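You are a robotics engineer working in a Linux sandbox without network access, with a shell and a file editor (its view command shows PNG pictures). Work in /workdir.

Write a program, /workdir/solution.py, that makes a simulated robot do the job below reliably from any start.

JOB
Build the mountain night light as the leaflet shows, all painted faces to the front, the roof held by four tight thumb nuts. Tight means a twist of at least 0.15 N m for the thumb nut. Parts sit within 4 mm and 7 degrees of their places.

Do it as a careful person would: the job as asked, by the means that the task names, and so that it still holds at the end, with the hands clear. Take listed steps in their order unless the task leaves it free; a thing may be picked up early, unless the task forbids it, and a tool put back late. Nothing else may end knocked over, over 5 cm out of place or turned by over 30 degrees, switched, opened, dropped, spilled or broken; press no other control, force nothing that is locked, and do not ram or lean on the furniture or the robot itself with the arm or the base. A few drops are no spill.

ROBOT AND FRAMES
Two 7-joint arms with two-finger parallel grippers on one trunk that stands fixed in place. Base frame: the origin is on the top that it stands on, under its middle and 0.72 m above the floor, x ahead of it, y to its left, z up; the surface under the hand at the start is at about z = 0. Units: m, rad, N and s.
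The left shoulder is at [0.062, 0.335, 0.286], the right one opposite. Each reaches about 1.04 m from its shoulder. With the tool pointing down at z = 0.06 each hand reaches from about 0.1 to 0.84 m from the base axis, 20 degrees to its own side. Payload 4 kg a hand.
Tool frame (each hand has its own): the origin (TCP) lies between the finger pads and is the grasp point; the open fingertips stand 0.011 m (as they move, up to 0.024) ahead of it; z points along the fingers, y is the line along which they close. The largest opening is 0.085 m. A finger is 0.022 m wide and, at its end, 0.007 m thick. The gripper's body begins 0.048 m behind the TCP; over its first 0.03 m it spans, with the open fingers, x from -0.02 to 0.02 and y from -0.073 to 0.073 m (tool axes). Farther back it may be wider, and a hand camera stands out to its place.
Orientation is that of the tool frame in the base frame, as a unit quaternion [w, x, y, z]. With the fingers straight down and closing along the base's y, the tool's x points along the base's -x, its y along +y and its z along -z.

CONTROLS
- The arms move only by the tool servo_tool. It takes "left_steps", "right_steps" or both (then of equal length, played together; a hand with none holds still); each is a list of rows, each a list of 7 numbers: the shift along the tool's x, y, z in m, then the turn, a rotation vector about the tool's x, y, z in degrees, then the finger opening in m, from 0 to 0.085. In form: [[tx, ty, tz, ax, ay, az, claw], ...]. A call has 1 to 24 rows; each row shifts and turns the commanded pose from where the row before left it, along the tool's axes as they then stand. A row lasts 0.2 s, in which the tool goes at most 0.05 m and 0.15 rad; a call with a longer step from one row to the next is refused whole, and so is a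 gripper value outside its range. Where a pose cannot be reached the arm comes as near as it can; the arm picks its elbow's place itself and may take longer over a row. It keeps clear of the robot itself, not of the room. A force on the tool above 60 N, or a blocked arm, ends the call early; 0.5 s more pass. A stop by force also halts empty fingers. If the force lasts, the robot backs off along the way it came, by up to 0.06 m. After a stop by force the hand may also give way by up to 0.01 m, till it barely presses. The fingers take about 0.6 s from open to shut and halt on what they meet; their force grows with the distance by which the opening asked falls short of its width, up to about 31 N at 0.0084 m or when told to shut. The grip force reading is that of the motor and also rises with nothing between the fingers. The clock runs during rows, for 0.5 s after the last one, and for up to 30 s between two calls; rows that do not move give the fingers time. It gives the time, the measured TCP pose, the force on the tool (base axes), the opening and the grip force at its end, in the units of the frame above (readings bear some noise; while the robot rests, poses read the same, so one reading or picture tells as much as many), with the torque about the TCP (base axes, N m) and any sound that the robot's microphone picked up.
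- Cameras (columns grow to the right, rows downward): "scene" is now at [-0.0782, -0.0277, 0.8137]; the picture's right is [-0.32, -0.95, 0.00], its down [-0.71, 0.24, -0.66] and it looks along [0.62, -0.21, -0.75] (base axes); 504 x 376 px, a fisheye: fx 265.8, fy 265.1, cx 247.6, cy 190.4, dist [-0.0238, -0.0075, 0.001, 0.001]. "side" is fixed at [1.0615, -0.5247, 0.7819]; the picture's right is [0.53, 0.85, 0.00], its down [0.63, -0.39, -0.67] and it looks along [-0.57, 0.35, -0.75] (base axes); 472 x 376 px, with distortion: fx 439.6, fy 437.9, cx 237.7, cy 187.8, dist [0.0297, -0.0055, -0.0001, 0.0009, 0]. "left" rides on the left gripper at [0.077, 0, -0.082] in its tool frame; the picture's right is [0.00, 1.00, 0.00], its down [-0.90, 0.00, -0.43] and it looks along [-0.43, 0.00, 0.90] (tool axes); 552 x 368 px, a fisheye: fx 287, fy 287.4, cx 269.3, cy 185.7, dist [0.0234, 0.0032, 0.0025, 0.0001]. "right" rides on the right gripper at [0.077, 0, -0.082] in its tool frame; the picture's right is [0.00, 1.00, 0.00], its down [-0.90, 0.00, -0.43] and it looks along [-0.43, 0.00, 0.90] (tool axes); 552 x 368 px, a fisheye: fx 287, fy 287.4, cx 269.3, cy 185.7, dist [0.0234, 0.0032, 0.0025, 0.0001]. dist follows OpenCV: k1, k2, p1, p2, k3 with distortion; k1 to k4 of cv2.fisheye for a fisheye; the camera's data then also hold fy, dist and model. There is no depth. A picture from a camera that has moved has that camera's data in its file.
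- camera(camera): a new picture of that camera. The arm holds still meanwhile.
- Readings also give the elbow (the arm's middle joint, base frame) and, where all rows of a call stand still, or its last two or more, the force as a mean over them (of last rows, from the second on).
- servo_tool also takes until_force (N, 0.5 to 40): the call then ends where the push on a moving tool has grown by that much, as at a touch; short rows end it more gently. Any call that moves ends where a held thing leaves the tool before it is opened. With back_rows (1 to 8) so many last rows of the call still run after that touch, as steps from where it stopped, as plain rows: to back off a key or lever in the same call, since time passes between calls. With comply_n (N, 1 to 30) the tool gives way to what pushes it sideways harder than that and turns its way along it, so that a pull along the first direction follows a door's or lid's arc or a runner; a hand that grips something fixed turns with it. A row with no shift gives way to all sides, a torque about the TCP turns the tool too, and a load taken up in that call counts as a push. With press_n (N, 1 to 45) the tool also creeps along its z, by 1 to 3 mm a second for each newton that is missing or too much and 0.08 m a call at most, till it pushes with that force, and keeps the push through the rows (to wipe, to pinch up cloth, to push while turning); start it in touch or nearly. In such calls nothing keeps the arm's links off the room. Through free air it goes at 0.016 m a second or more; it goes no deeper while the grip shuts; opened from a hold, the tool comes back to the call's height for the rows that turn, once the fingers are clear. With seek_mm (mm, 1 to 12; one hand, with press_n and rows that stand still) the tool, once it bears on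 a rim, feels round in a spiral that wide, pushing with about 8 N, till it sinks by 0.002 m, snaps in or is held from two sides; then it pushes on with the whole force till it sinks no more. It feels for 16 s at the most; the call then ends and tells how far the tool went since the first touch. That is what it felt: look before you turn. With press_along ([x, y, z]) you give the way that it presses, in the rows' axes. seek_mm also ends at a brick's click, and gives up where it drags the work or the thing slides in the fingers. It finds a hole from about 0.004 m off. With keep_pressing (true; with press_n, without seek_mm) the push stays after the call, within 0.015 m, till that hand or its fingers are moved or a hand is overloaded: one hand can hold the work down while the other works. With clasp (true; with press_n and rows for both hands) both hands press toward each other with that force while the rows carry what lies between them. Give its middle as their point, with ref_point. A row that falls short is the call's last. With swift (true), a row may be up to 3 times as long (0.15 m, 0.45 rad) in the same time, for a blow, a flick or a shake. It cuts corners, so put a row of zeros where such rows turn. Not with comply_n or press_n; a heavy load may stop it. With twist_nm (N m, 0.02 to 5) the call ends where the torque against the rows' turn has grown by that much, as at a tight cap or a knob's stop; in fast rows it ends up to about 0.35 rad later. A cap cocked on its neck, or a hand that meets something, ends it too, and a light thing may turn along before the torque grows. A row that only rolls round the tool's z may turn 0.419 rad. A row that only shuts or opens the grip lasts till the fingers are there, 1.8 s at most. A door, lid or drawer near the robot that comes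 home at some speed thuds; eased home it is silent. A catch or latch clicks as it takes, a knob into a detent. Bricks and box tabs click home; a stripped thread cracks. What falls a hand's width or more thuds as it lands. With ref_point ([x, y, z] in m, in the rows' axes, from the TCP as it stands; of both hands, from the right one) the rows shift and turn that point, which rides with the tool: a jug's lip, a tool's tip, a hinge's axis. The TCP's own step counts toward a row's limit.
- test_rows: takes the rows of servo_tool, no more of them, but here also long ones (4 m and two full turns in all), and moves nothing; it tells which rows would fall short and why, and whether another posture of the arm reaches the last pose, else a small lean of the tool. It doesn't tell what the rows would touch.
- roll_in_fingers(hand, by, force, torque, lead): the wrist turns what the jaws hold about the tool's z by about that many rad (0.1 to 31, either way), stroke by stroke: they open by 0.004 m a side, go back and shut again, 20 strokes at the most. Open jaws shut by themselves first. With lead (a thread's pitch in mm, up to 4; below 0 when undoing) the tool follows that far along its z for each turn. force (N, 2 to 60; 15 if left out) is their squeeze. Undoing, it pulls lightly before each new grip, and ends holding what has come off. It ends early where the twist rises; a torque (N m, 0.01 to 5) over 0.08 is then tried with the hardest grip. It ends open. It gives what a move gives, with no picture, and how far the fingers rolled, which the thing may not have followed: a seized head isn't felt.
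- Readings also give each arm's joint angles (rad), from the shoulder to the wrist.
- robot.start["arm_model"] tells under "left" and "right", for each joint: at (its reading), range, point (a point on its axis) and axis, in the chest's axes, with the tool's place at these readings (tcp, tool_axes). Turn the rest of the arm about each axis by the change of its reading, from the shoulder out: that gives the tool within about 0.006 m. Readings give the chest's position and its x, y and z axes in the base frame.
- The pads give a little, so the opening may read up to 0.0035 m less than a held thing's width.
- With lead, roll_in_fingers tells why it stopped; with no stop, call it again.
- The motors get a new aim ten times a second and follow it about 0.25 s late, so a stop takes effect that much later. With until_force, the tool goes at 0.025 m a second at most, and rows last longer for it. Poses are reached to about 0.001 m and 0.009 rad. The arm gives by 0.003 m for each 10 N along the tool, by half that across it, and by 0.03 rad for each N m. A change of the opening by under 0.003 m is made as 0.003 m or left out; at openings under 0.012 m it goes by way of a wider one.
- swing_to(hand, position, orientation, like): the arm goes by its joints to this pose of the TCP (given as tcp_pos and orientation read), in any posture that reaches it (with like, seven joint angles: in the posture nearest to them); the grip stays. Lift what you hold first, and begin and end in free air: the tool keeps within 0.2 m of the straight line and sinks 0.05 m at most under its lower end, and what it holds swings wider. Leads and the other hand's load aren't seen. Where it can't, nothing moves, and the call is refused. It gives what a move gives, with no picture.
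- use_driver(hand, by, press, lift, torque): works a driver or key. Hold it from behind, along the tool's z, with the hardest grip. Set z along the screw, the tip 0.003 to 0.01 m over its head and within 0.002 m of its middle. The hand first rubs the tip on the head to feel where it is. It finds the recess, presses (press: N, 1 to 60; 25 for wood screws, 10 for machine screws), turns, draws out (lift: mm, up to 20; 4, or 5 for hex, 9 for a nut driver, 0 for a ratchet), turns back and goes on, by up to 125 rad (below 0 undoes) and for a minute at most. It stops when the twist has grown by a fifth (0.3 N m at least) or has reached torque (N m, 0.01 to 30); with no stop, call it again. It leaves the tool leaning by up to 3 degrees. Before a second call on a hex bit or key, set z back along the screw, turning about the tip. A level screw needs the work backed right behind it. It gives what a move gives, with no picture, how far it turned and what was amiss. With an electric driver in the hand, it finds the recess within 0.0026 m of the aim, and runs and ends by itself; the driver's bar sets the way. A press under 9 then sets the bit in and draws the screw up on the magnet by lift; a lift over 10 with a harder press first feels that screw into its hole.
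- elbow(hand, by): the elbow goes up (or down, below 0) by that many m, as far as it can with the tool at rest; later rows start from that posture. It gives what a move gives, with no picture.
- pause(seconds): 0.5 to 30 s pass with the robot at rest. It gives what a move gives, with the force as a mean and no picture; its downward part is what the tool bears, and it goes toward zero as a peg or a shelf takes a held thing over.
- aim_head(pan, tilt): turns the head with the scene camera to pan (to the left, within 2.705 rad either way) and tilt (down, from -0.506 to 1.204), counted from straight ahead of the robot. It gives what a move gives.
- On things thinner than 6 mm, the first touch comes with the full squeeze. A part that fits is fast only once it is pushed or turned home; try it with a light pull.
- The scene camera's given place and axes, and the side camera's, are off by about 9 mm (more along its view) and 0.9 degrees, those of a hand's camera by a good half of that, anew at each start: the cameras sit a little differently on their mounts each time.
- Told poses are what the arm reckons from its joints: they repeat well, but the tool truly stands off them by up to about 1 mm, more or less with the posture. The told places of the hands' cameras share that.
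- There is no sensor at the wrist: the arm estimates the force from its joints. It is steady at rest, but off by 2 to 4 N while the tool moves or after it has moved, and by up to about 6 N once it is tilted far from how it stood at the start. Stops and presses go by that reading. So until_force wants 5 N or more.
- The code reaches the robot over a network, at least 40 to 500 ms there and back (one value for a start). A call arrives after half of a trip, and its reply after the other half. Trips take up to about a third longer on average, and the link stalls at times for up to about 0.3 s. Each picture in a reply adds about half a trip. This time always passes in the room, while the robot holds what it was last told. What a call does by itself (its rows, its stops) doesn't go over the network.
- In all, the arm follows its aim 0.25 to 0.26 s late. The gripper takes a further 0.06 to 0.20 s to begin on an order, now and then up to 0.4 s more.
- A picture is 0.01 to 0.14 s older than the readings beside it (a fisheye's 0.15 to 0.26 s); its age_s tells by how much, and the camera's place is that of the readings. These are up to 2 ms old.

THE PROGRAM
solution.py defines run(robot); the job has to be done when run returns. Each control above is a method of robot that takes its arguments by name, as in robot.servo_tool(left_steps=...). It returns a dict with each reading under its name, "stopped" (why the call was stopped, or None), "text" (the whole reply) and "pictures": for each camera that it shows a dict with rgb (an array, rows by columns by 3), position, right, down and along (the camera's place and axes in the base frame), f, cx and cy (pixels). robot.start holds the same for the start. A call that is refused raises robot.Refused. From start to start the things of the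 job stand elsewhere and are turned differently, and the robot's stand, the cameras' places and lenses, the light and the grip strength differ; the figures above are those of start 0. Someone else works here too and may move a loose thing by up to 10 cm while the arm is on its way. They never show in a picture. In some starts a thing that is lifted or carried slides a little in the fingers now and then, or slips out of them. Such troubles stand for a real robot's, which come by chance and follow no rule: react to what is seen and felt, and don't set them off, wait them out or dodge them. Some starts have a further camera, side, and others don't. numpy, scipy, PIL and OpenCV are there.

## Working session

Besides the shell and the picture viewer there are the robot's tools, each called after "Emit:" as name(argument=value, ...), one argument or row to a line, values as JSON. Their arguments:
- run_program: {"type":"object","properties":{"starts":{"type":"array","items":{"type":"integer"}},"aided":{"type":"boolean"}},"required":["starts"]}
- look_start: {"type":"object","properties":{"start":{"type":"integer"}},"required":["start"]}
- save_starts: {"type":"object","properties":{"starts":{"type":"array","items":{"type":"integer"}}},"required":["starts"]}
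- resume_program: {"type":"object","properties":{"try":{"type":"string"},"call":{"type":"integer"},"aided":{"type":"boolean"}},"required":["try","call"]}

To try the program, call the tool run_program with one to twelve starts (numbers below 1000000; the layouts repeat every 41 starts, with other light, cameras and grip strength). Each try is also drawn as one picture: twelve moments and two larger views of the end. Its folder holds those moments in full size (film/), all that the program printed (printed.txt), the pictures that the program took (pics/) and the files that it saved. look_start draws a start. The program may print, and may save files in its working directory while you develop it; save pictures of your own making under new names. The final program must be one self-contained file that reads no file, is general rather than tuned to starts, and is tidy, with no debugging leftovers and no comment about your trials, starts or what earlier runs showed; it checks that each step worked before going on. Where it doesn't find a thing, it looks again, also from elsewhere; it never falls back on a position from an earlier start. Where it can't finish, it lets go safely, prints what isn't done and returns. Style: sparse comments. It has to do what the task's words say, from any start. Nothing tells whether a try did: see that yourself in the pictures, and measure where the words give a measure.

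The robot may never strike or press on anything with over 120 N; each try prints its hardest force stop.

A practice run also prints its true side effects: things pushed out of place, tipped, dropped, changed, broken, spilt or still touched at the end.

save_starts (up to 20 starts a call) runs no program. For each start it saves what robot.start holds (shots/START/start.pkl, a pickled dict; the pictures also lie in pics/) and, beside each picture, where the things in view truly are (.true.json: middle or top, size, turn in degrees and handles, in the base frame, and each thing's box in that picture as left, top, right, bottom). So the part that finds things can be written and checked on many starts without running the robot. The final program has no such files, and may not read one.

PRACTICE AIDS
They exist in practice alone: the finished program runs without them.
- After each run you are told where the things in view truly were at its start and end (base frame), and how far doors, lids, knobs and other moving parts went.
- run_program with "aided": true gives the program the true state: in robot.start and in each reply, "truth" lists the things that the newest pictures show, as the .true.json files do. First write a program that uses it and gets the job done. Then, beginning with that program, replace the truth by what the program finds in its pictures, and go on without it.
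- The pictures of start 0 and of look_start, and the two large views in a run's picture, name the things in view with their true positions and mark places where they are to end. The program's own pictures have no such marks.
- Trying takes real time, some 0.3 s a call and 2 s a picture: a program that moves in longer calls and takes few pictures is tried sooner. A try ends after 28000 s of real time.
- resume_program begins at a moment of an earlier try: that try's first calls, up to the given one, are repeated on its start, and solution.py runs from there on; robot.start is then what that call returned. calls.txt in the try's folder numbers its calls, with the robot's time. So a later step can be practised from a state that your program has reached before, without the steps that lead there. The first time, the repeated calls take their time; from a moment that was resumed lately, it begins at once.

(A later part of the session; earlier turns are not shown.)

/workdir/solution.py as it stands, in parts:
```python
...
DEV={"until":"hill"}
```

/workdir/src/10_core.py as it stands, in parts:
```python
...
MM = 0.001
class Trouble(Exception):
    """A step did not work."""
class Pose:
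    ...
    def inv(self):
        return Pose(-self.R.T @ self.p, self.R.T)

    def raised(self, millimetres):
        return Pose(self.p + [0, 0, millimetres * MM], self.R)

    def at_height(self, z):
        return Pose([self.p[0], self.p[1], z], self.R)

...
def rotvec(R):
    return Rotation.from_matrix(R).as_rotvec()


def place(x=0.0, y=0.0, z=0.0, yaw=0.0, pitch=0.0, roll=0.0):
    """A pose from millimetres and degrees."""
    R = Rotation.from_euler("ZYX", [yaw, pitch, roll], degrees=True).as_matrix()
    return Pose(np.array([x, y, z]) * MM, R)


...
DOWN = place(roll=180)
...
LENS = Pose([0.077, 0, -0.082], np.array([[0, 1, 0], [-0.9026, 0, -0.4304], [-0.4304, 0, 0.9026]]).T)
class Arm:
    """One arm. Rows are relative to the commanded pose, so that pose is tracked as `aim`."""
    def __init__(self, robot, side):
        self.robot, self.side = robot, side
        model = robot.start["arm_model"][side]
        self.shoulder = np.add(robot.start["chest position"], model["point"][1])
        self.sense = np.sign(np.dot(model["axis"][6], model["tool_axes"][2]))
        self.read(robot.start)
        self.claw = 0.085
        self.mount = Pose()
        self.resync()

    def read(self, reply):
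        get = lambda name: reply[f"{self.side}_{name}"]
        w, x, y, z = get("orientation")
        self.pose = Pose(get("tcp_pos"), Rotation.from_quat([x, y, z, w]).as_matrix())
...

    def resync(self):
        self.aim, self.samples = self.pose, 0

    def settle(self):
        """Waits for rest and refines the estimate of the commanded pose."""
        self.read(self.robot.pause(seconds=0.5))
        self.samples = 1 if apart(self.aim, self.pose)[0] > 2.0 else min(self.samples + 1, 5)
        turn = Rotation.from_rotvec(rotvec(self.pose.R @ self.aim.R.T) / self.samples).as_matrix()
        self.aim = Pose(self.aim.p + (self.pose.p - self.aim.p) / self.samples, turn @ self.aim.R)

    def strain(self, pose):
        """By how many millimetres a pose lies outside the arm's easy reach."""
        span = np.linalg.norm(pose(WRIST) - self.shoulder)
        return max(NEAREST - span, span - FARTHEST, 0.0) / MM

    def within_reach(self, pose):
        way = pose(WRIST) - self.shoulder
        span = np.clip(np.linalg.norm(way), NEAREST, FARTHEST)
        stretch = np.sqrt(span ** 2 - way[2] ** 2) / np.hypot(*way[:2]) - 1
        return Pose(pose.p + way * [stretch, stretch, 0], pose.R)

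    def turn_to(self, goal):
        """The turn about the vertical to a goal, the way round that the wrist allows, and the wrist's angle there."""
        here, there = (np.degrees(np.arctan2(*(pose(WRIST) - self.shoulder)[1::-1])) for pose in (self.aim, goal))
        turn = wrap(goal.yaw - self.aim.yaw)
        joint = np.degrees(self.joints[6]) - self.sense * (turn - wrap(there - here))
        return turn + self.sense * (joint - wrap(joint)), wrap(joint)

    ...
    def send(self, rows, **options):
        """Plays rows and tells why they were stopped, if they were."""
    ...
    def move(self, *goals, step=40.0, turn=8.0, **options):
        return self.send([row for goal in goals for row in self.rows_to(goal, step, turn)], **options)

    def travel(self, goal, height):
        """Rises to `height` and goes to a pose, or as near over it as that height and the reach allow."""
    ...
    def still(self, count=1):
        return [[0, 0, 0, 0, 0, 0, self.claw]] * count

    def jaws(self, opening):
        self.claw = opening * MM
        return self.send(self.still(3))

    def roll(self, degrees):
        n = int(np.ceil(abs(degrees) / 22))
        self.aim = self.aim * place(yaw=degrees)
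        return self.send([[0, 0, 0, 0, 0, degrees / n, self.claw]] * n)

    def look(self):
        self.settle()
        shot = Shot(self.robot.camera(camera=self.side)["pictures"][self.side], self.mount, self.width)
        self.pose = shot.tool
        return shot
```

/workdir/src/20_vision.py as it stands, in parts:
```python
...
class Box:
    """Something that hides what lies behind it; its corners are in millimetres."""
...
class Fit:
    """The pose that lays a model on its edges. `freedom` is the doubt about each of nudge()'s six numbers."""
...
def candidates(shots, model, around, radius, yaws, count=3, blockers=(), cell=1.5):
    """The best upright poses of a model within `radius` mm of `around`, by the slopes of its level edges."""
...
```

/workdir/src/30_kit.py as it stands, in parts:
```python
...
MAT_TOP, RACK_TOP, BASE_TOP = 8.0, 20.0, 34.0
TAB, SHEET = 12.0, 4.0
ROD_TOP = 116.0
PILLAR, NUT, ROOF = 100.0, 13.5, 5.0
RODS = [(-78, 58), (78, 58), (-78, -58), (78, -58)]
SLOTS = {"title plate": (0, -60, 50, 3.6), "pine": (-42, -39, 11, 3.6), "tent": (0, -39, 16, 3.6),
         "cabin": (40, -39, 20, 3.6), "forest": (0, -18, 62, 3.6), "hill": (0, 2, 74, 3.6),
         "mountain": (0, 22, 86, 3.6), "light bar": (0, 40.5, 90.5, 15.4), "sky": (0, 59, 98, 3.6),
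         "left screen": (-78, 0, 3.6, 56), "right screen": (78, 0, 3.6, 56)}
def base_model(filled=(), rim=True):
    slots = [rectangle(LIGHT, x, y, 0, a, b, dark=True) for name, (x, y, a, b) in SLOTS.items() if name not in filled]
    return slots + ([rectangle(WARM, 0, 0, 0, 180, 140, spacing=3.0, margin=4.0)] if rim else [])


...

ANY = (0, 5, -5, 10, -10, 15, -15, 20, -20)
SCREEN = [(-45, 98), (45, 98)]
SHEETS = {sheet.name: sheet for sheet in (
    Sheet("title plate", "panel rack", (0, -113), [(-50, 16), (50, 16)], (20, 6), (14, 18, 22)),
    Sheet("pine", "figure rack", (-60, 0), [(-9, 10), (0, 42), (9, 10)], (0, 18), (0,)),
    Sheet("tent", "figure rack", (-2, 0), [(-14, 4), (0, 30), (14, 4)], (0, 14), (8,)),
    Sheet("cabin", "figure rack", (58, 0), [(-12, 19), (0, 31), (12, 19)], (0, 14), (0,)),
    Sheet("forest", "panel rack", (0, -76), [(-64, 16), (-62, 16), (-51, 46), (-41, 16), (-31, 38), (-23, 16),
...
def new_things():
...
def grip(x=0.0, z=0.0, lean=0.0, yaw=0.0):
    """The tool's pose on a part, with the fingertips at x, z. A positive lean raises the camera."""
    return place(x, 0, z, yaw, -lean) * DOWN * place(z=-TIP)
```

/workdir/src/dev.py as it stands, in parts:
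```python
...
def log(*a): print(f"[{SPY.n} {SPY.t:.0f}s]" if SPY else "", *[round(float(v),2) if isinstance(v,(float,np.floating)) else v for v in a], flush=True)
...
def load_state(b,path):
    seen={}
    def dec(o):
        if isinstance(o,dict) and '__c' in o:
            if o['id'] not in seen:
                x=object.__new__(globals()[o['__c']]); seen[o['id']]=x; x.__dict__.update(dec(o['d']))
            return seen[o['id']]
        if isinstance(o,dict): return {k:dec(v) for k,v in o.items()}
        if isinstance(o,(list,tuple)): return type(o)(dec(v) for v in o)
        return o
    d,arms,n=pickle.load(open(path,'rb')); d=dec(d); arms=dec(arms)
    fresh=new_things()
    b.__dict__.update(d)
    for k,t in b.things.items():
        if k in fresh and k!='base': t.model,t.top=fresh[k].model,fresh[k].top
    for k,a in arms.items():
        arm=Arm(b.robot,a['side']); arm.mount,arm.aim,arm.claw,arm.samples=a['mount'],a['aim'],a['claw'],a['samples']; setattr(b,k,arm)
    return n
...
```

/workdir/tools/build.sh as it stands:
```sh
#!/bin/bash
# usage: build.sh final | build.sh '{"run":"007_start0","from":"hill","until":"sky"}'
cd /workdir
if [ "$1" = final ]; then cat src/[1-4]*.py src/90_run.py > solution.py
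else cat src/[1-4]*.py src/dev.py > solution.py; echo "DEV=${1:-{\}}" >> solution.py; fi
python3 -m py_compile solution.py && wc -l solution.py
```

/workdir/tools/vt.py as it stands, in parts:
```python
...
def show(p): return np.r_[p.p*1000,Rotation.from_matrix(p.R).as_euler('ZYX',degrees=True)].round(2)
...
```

View /workdir/runs/006_start0/film.png

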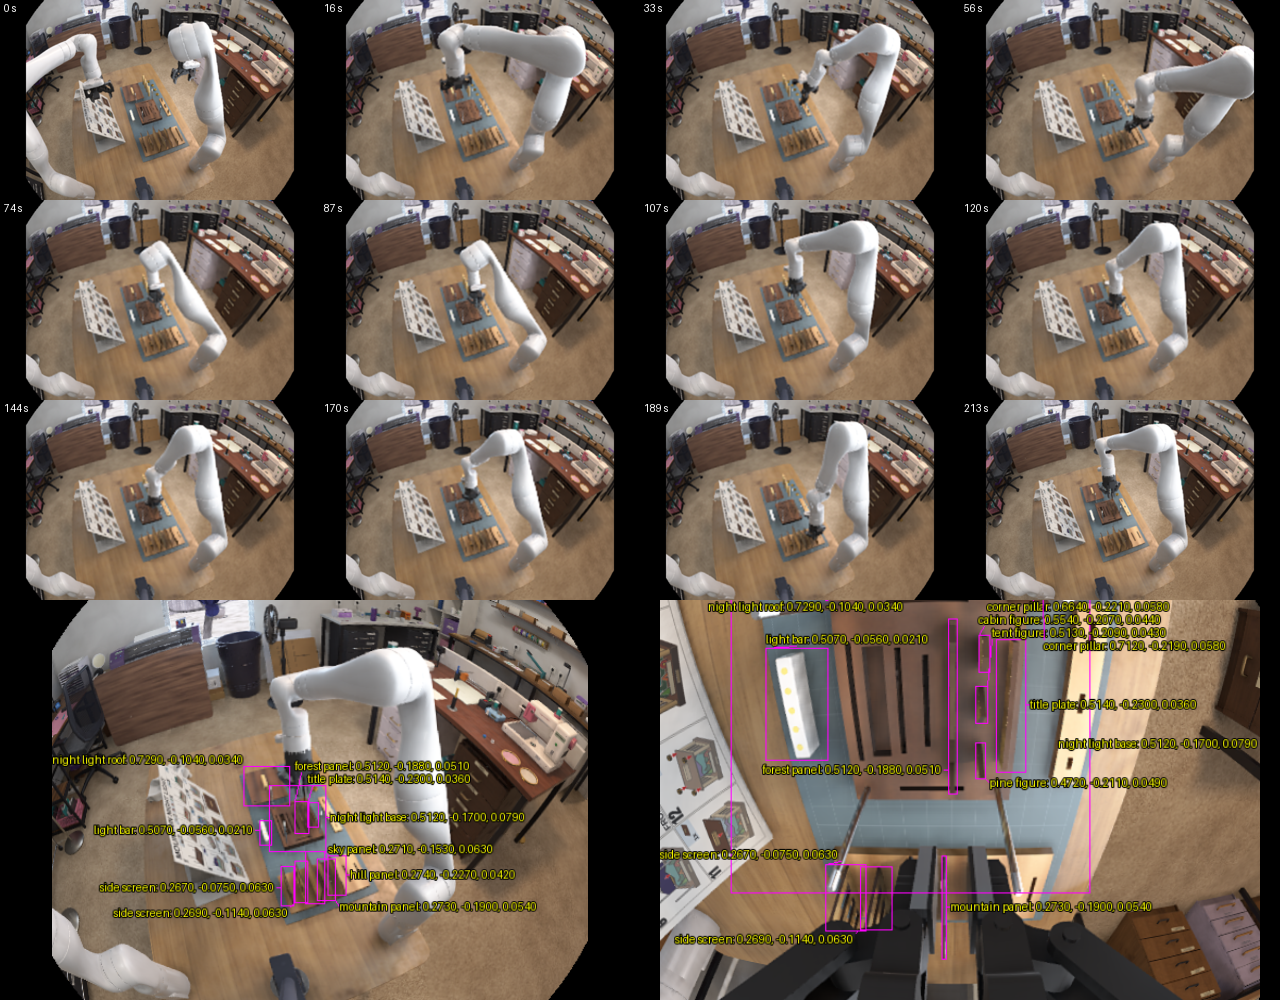

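```bash
cd /workdir
python3 - <<'E'
s=open('src/10_core.py').read()
a=s.index('    def resync(self):'); b=s.index('    def strain(')
s=s[:a]+'''    def settle(self):
        self.read(self.robot.pause(seconds=0.5))
        self.aim = self.pose

'''+s[b:]
s=s.replace('''        self.claw = 0.085
        self.mount = Pose()
        self.resync()
''','''        self.aim, self.claw = self.pose, 0.085
        self.mount = None
''')
s=s.replace('''                self.resync()
                return stopped
        if "press_n" in options or "comply_n" in options:
            self.resync()
        return None''','''                self.aim = self.pose
                return stopped
        return None''')
s=s.replace('''["pictures"][self.side], self.mount, self.width)
        self.pose = shot.tool''','''["pictures"][self.side], self.mount or Pose(), self.width)
        self.aim = self.pose = shot.tool''')
s=s.replace('''    def roll(self, degrees):
        n = int(np.ceil(abs(degrees) / 22))
        self.aim = self.aim * place(yaw=degrees)
        return self.send([[0, 0, 0, 0, 0, degrees / n, self.claw]] * n)
''','''    def seek(self, radius, force=8):
        down = [float(v) for v in -self.aim.R[2]]
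        self.send(self.still(5), press_n=force, seek_mm=radius, press_along=down)
        self.aim = self.pose
''')
open('src/10_core.py','w').write(s)

s=open('src/30_kit.py').read()
s=s.replace('(20, 6), (14, 18, 22))','(18, 5.5), (14,))').replace("ANY = (0, 5, -5, 10, -10, 15, -15, 20, -20)","ANY = (0, 4, -4, 8, -8, 12, -12, 16, 20)")
s+='''

def rod_gap(tool):
    """The least gap between the rods and the camera or the box opposite it, for a tool pose in the base's frame."""
    points = tool.inv()(np.array([(x, y, z) for x, y in RODS for z in range(56, int(ROD_TOP) + 1, 6)]) * MM) / MM
    boxes = ((37, -19, -135), (97, 19, -80)), ((-56, -25, -135), (-37, 25, -80)), ((-38, -38, -200), (38, 38, -75))
    return min(np.linalg.norm(points - np.clip(points, low, high), axis=1).min() for low, high in boxes) - 3
'''
open('src/30_kit.py','w').write(s)
E
cat > src/40_job.py <<'E'


TRAVEL = 200.0
SIGHT = Pose(LENS.p).inv()


class Builder:
    def __init__(self, robot):
        self.robot = robot
        self.things = new_things()
        self.base = self.things["base"]
        self.arm, self.idle = Arm(robot, "right"), Arm(robot, "left")
        self.held = None
        self.survey = []
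        self.spots = {}

    # Looking

    def park(self, arm):
        arm.travel(Pose([0.3, 0.56 * np.sign(arm.shoulder[1]), 0.4], arm.aim.R), 400)

    def use(self, arm):
        if arm is not self.arm:
            self.park(self.arm)
            self.arm, self.idle = arm, self.arm
            arm.travel(self.base.pose * DOWN, 360)
        if arm.mount is None:
            self.calibrate()

    def view(self, spot, height, leans=ANY):
        """A tool pose with the camera `height` millimetres over a spot, heading as the spot does."""
        poses = [spot * place(z=height, pitch=-lean) * DOWN * SIGHT for lean in leans]
        return min(poses, key=self.arm.strain)

    def look_from(self, pose):
        self.arm.travel(pose, TRAVEL)
        if self.arm.aim.p[2] > pose.p[2] + MM:
            self.arm.move(self.arm.within_reach(pose))
        return self.arm.look()

    def find_base(self):
        for x, y, yaw in ((480, -100, 0), (420, -250, 0), (420, 20, 30), (340, -100, 0), (600, -120, 0)):
            spot = place(x, y, BASE_TOP, yaw)
            shot = self.look_from(self.view(spot, 400, (15, 20, 25)))
            for _, guess in candidates([shot], self.base.model, spot, 220, np.arange(0, 360, 3.0)):
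                fit = Fit([shot], self.base.model, guess, (4, 4, 6, 1, 1, 3))
                if fit.share > 0.7 and fit.expected.sum() > 400:
                    self.base.pose = place(*fit.pose.p[:2] / MM, BASE_TOP, fit.pose.yaw)
                    return
        raise Trouble("the base is not in sight")

    def calibrate(self):
        middle = self.base.pose.yaw + self.arm.sense * self.arm.turn_to(self.base.pose * DOWN)[1]
        shots, guesses = [], []
        for yaw, lean, swing, height in ((0, 0, -14, 290), (-90, 10, -10, 250), (-45, -12, -30, 250),
                                         (45, 20, 10, 250), (90, 10, -10, 250)):
            spot = place(*self.base.pose.p / MM, middle + yaw)
            shot = self.look_from(self.view(spot * place(-height * np.tan(np.radians(swing))), height, (lean,)))
            for _, guess in candidates([shot], self.base.model, self.base.pose, 130, np.arange(-45, 46, 3.0), 1):
                fit = Fit([shot], self.base.model, guess, (4, 4, 6, 1, 1, 3))
                if fit.share > 0.6:
                    shots.append(shot)
                    guesses.append(fit.pose)
        self.arm.mount, self.base.pose, error = calibrate(shots, self.base.model, guesses, BASE_TOP)
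        log("calibrated", self.arm.side, len(shots), error, show(self.arm.mount), show(self.base.pose))

    def prepare(self):
        self.park(self.idle)
        self.find_base()
        corners = [self.base.pose * place(x, y) * grip() for x in (-260, 300) for y in (-130, 110)]
        self.use(min((self.arm, self.idle), key=lambda arm: sum(map(arm.strain, corners))))
        self.look_round()

    def look_round(self):
        self.survey = [self.look_from(self.view(self.base.pose * place(x), 330, (15, 20, 25))) for x in (-210, 0, 200)]

    def search(self, thing, shots, around, radius, count=1):
        yaws = np.arange(-thing.symmetry / 2, thing.symmetry / 2, 3.0) if thing.symmetry else [0.0]
        found = []
        for _, guess in candidates(shots, thing.model, around.at_height(thing.top * MM), radius, yaws, count + 2):
            fit = Fit(shots, thing.model, guess, (3, 3, 0, 0, 0, 3 * bool(thing.symmetry)), thing.blockers(guess))
            log("  search", thing.name, _, show(self.base.pose.inv() * fit.pose), fit.share, fit.expected.sum())
            if fit.share > 0.6:
                found.append(fit.pose)
        return found[:count]

    def refit(self, thing, shot):
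        blockers = thing.blockers(thing.pose)
        if self.held:
            blockers.append(Box(shot.tool * self.held[0].inv(), *self.held[1]))
        fit = Fit([shot], thing.model, thing.pose, (2, 2, 0.5, 0, 0, 1.0 * bool(thing.symmetry)), blockers)
        log("  refit", thing.name, show(thing.pose.inv() * fit.pose), fit.share, fit.expected.sum(), fit.spread)
        if fit.share < 0.55:
            return False
        thing.pose = fit.pose
        return True

    def spot(self, thing):
        if thing.pose is None:
            thing.pose = self.search(thing, self.survey, self.base.pose, 380)[0]
        return thing.pose

    def locate(self, thing, over, height):
        if not self.refit(thing, self.look_from(self.view(self.spot(thing) * over, height))):
            raise Trouble(f"the {thing.name} is not where it was")

    # Handling

    def choose(self, grips, poses, seat):
        """Takes up the arm and the grip that reach all the poses most easily and keep clear of the rods."""
        def cost(choice):
            arm, hold = choice
            strain = max(arm.strain(pose * hold) for pose in [*poses, self.base.pose * seat])
            twist = max(abs(arm.turn_to(pose * hold)[1]) for pose in [*poses, self.base.pose * seat])
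            return strain + 3 * max(0.0, 5 - rod_gap(seat * hold)) + max(0.0, twist - 160) / 10 + 3 * (arm is self.idle)
        arm, hold = min(((arm, hold) for arm in (self.arm, self.idle) for hold in grips), key=cost)
        log("  chose", arm.side, show(hold), cost((arm, hold)), "rod gap", rod_gap(seat * hold))
        self.use(arm)
        return hold

    def take(self, source, hold, opening, clear):
        arm, pose = self.arm, source * hold
        arm.claw = opening * MM
        arm.travel(pose, min(pose.p[2] / MM + clear, TRAVEL))
        arm.move(pose.raised(clear))
        arm.aim = arm.pose
        if arm.move(pose, step=5, until_force=8):
            raise Trouble("the fingers met something")
        arm.jaws(0)
        arm.aim = arm.pose
        x, y, z = (source.inv() * arm.pose).p - hold.p
        log("  gripped", np.array([x, y, z]) / MM, show(pose.inv() * arm.pose), arm.width, arm.reply[f"{arm.side}_grasp_force"], arm.force)
        tilt = rotvec(hold.R.T @ source.R.T @ arm.pose.R)[1]
        return Pose(hold.p + [x, 0, z], hold.R) * place(pitch=np.degrees(tilt))

    def height_over(self, seat):
        return (self.arm.pose.p[2] - seat.p[2]) / MM

    def enter(self, seat, depth):
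        """Lowers the held part past a rim that it would meet `depth` mm over its seat; gives the seat as felt."""
        arm = self.arm
        arm.move(seat.raised(depth + 6), step=5)
        arm.aim = arm.pose
        arm.move(seat.raised(depth + 2), step=5)
        log("  before", (arm.pose.p - seat.p) / MM @ self.base.pose.R)
        arm.aim = arm.pose
        stopped = arm.move(seat.raised(depth - 5), step=1, until_force=5)
        log("  entry", bool(stopped), (arm.pose.p - seat.p) / MM @ self.base.pose.R, show(seat.inv() * arm.pose)[3:], arm.force)
        if stopped:
            arm.seek(3)
            log("  seek", arm.reply["stopped"], (arm.pose.p - seat.p) / MM @ self.base.pose.R, show(seat.inv() * arm.pose)[3:])
            seat = Pose([*arm.pose.p[:2], seat.p[2]], seat.R)
        return seat

    def set_down(self, seat):
        arm = self.arm
        stopped = arm.move(seat.raised(-4), step=1, until_force=6)
        log("  home", bool(stopped), (arm.pose.p - seat.p) / MM @ self.base.pose.R, show(seat.inv() * arm.pose)[3:], arm.force)

    def bring(self, seat, hold, hang, depth):
        """Carries the held part over its seat on the base and gives the tool's pose with the part home."""
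        arm = self.arm
        arm.travel(self.base.pose * seat * hold, BASE_TOP + ROD_TOP + 15 + hang + hold.p[2] / MM)
        self.refit(self.base, arm.look())
        hover = (self.base.pose * seat * hold).raised(depth + 12)
        if arm.aim.p[2] > hover.p[2] + 20 * MM:
            arm.move(hover, step=20)
            self.refit(self.base, arm.look())
        return self.base.pose * seat * hold

    def set_sheet(self, name):
        sheet, arm = SHEETS[name], self.arm
        rack = self.things[sheet.rack]
        x, z = sheet.grip
        mirror = -1 if name == "title plate" else 1
        grips = [grip(x * side, z, lean, yaw) for yaw, side in ((0, 1), (180, mirror)) for lean in sheet.leans]
        slot = sheet.slot
        if "screen" in name:
            slot = min((slot, slot * place(yaw=180)), key=lambda s: abs(arm.turn_to(self.base.pose * s * DOWN)[1]))
        hold = self.choose(grips, [self.spot(rack) * sheet.stall], slot)
        arm = self.arm
        over = place(45, np.clip(sheet.stall.p[1] / MM, -70, 70)) if sheet.rack == "panel rack" else place(55)
        self.locate(rack, over, 270)
        hold = self.take(rack.pose * sheet.stall, hold, 14, sheet.height - z + 15)
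        del rack.load[name]
        self.held = hold, sheet.box
        arm.move(arm.aim.raised(TAB + 10), step=8)
        self.set_down(self.enter(self.bring(slot, hold, TAB, TAB), TAB))
        arm.jaws(12)
        self.held = None
        self.base.load[name] = (slot, *sheet.box)
        self.base.model = base_model(self.base.load)
        arm.move(arm.aim.raised(sheet.height - z + 10), step=10)
        self.refit(self.base, arm.look())
        arm.travel(arm.aim, TRAVEL)

    def set_bar(self):
        bar = self.things["light bar"]
        x, y, _, _ = SLOTS["light bar"]
        slot = place(x, y - 7.7, -0.5, roll=-DEV.get("tilt", 16)) * place(0, 7.5, 26)
        hold = self.choose([grip(8, -9, lean) for lean in (8, 12)], [self.spot(bar)], slot)
        arm = self.arm
        self.locate(bar, place(20), 260)
        hold = self.take(bar.pose, hold, 26, 22)
        self.held = hold, ((-45, -8, -26), (45, 8, 0))
        arm.move(arm.aim.raised(40), step=10)
        back = place(y=25) * slot
        self.bring(back, hold, 30, 0)
        seat = self.base.pose * slot * hold
        arm.move(seat.raised(9), step=5)
        arm.look()
        stopped = arm.move(seat.raised(-2), step=1, until_force=5)
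        log("  entry", bool(stopped), (arm.pose.p - seat.p) / MM @ self.base.pose.R, show(seat.inv() * arm.pose)[3:], arm.force)
        arm.look()
        arm.jaws(arm.width + 4)
        arm.look()
        self.held = None
        arm.move(arm.aim * place(z=-16), step=3)
        self.base.load["light bar"] = (place(x, y), (-45, -8, 0), (45, 8, 18))
        self.base.model = base_model(self.base.load)
        self.refit(self.base, arm.look())
        arm.move(arm.aim * place(z=-70), step=20)
        self.locate(self.base, place(40, y), 260)

    def nearest(self, name):
        if name not in self.spots:
            self.spots[name] = self.search(self.things[name], self.survey, self.base.pose, 380, 4)
        spots = self.spots[name]
        spots.sort(key=lambda pose: np.linalg.norm(pose.p - self.base.pose.p))
        self.things[name].pose = spots.pop(0)
        return self.things[name]

    def set_pillar(self, rod):
        pillar = self.nearest("pillar")
        seat = place(*rod, PILLAR)
        hold = self.choose([grip(0, -18, lean) for lean in ANY], [pillar.pose, pillar.pose.raised(30)], seat.raised(20))
        arm = self.arm
        self.locate(pillar, place(), 190)
        hold = self.take(pillar.pose, hold, 28, 30)
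        self.held = hold, ((-8, -8, -PILLAR), (8, 8, 0))
        arm.move(arm.aim.raised(30), step=10)
        goal = self.enter(self.bring(seat, hold, PILLAR, ROD_TOP), ROD_TOP)
        stopped = arm.move(goal.raised(23), step=5, until_force=8)
        log("  down", bool(stopped), (arm.pose.p - goal.p) / MM @ self.base.pose.R, arm.force)
        arm.jaws(26)
        self.held = None
        self.base.load[rod] = (seat, (-8, -8, -PILLAR), (8, 8, 0))
        arm.travel(arm.aim, TRAVEL)
        arm.look()

    def set_roof(self):
        roof = self.things["roof"]
        seat = place(z=PILLAR + ROOF)
        hold = self.choose([grip(0, 5, lean) for lean in ANY], [self.spot(roof), roof.pose.raised(150)], seat)
        arm = self.arm
        self.locate(self.base, place(60), 290)
        self.locate(roof, place(60), 260)
        hold = self.take(roof.pose, hold, 26, 30)
        arm.move(arm.aim.raised(30), step=10)
        goal = self.base.pose * seat * hold
        arm.travel(goal, goal.p[2] / MM + 32)
        shot = arm.look()
        fit = Fit([shot], roof.model[:5], shot.tool * hold.inv(), (2, 2, 2, 2, 2, 2))
        log("  in hand", show(hold * shot.tool.inv() * fit.pose), fit.share, fit.expected, fit.spread)
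        self.set_down(self.enter(goal, ROD_TOP - PILLAR))
        arm.jaws(26)
        arm.move(arm.aim.raised(30), step=10)
        roof.pose = self.base.pose * seat
        self.locate(roof, place(60), 190)

    def set_nut(self, rod):
        nut, roof = self.nearest("nut"), self.things["roof"]
        seat = place(*rod, PILLAR + ROOF + NUT)
        hold = self.choose([grip(0, 2.5 - NUT, 0)], [nut.pose], seat)
        arm = self.arm
        self.locate(nut, place(), 270)
        self.locate(nut, place(), 150)
        hold = self.take(nut.pose, hold, 36, 22)
        arm.move(arm.aim.raised(30), step=10)
        goal = roof.pose * place(*rod, NUT) * hold
        arm.travel(goal, goal.p[2] / MM + 30)
        self.refit(roof, arm.look())
        goal = roof.pose * place(*rod, NUT) * hold
        arm.move(goal.raised(16), step=5)
        arm.aim = arm.pose
        stopped = arm.move(goal.raised(-2), step=1, until_force=5)
        log("  touch", bool(stopped), (arm.pose.p - goal.p) / MM @ self.base.pose.R, arm.force)
        arm.look()

    def steps(self):
        yield "prepare", self.prepare
        for name in ("title plate", "pine", "tent", "cabin", "forest", "hill", "mountain"):
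            yield name, lambda: self.set_sheet(name)
        yield "light bar", self.set_bar
        for name in ("sky", "left screen", "right screen"):
            yield name, lambda: self.set_sheet(name)
        for i, rod in enumerate(RODS):
            yield f"pillar {i + 1}", lambda: self.set_pillar(rod)
        yield "roof", self.set_roof
        for i, rod in enumerate(RODS):
            yield f"nut {i + 1}", lambda: self.set_nut(rod)
E
sed -i "s/arm.mount,arm.aim,arm.claw,arm.samples=a\['mount'\],a\['aim'\],a\['claw'\],a\['samples'\]/arm.mount,arm.aim,arm.claw=a['mount'],a['aim'],a['claw']/" src/dev.py
cat > /tmp/t1.py <<'E'
exec(open('tools/vt.py').read())
for n,s in SHEETS.items():
    x,z=s.grip
    print(n,[(l,round(rod_gap(s.slot*grip(x,z,l)))) for l in s.leans])
slot = place(0, 40.5 - 7.7, -0.5, roll=-16) * place(0, 7.5, 26)
print(show(slot),[rod_gap(slot*grip(8,-9,l)) for l in (0,8,12)])
print([rod_gap(place(0,115,0)*grip(8,-9,l)) for l in (0,8,12)])
E
python3 /tmp/t1.py
```

```text
title plate [(14, 7)]
pine [(0, -2)]
tent [(8, 4)]
cabin [(0, -3)]
forest [(0, 12), (4, 8), (-4, 14), (8, 1), (-8, 18), (12, -1), (-12, 18), (16, -1), (20, -1)]
hill [(0, 31), (4, 37), (-4, 25), (8, 37), (-8, 20), (12, 32), (-12, 16), (16, 29), (20, 24)]
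mountain [(0, 41), (4, 36), (-4, 40), (8, 32), (-8, 34), (12, 28), (-12, 28), (16, 26), (20, 23)]
sky [(0, 59), (4, 57), (-4, 54), (8, 51), (-8, 49), (12, 45), (-12, 44), (16, 40), (20, 35)]
left screen [(0, 60), (4, 55), (-4, 55), (8, 50), (-8, 50), (12, 46), (-12, 46), (16, 42), (20, 39)]
right screen [(0, 60), (4, 55), (-4, 55), (8, 50), (-8, 50), (12, 46), (-12, 46), (16, 42), (20, 39)]
[  0.    47.18  22.43   0.     0.   -16.  ] [np.float64(-0.6330489434025566), np.float64(10.101073549081391), np.float64(3.927621107075062)]
[np.float64(34.2155881318568), np.float64(31.094699769189305), np.float64(24.681882989370983)]
```

```bash
cd /workdir && python3 - <<'E'
s=open('src/30_kit.py').read()
s=s.replace("range(56, int(ROD_TOP) + 1, 6)","range(53, int(ROD_TOP), 6)")
s=s.replace("((-38, -38, -200), (38, 38, -75))","((-38, -38, -200), (38, 38, -98))")
s=s.replace("(0, 18), (0,))","(0, 20), (0,))").replace("(0, 14), (8,))","(0, 14), (6,))").replace("(0, 14), (0,))","(0, 16), (0,))")
open('src/30_kit.py','w').write(s)
E
python3 /tmp/t1.py; tools/build.sh '{"until":"nut 2"}'
```

```text
title plate [(14, 8)]
pine [(0, 8)]
tent [(6, 8)]
cabin [(0, 4)]
forest [(0, 12), (4, 12), (-4, 14), (8, 6), (-8, 18), (12, 3), (-12, 18), (16, 1), (20, 0)]
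hill [(0, 40), (4, 42), (-4, 38), (8, 38), (-8, 35), (12, 33), (-12, 31), (16, 30), (20, 27)]
mountain [(0, 48), (4, 44), (-4, 43), (8, 41), (-8, 36), (12, 38), (-12, 31), (16, 35), (20, 33)]
sky [(0, 62), (4, 60), (-4, 57), (8, 54), (-8, 52), (12, 48), (-12, 47), (16, 43), (20, 38)]
left screen [(0, 64), (4, 60), (-4, 60), (8, 57), (-8, 57), (12, 53), (-12, 53), (16, 50), (20, 47)]
right screen [(0, 64), (4, 60), (-4, 60), (8, 57), (-8, 57), (12, 53), (-12, 53), (16, 50), (20, 47)]
[  0.    47.18  22.43   0.     0.   -16.  ] [np.float64(2.2507361444124143), np.float64(12.378060713181199), np.float64(4.527193740637699)]
[np.float64(34.21679728294739), np.float64(31.241032206615905), np.float64(25.13875310494261)]
878 solution.py
```

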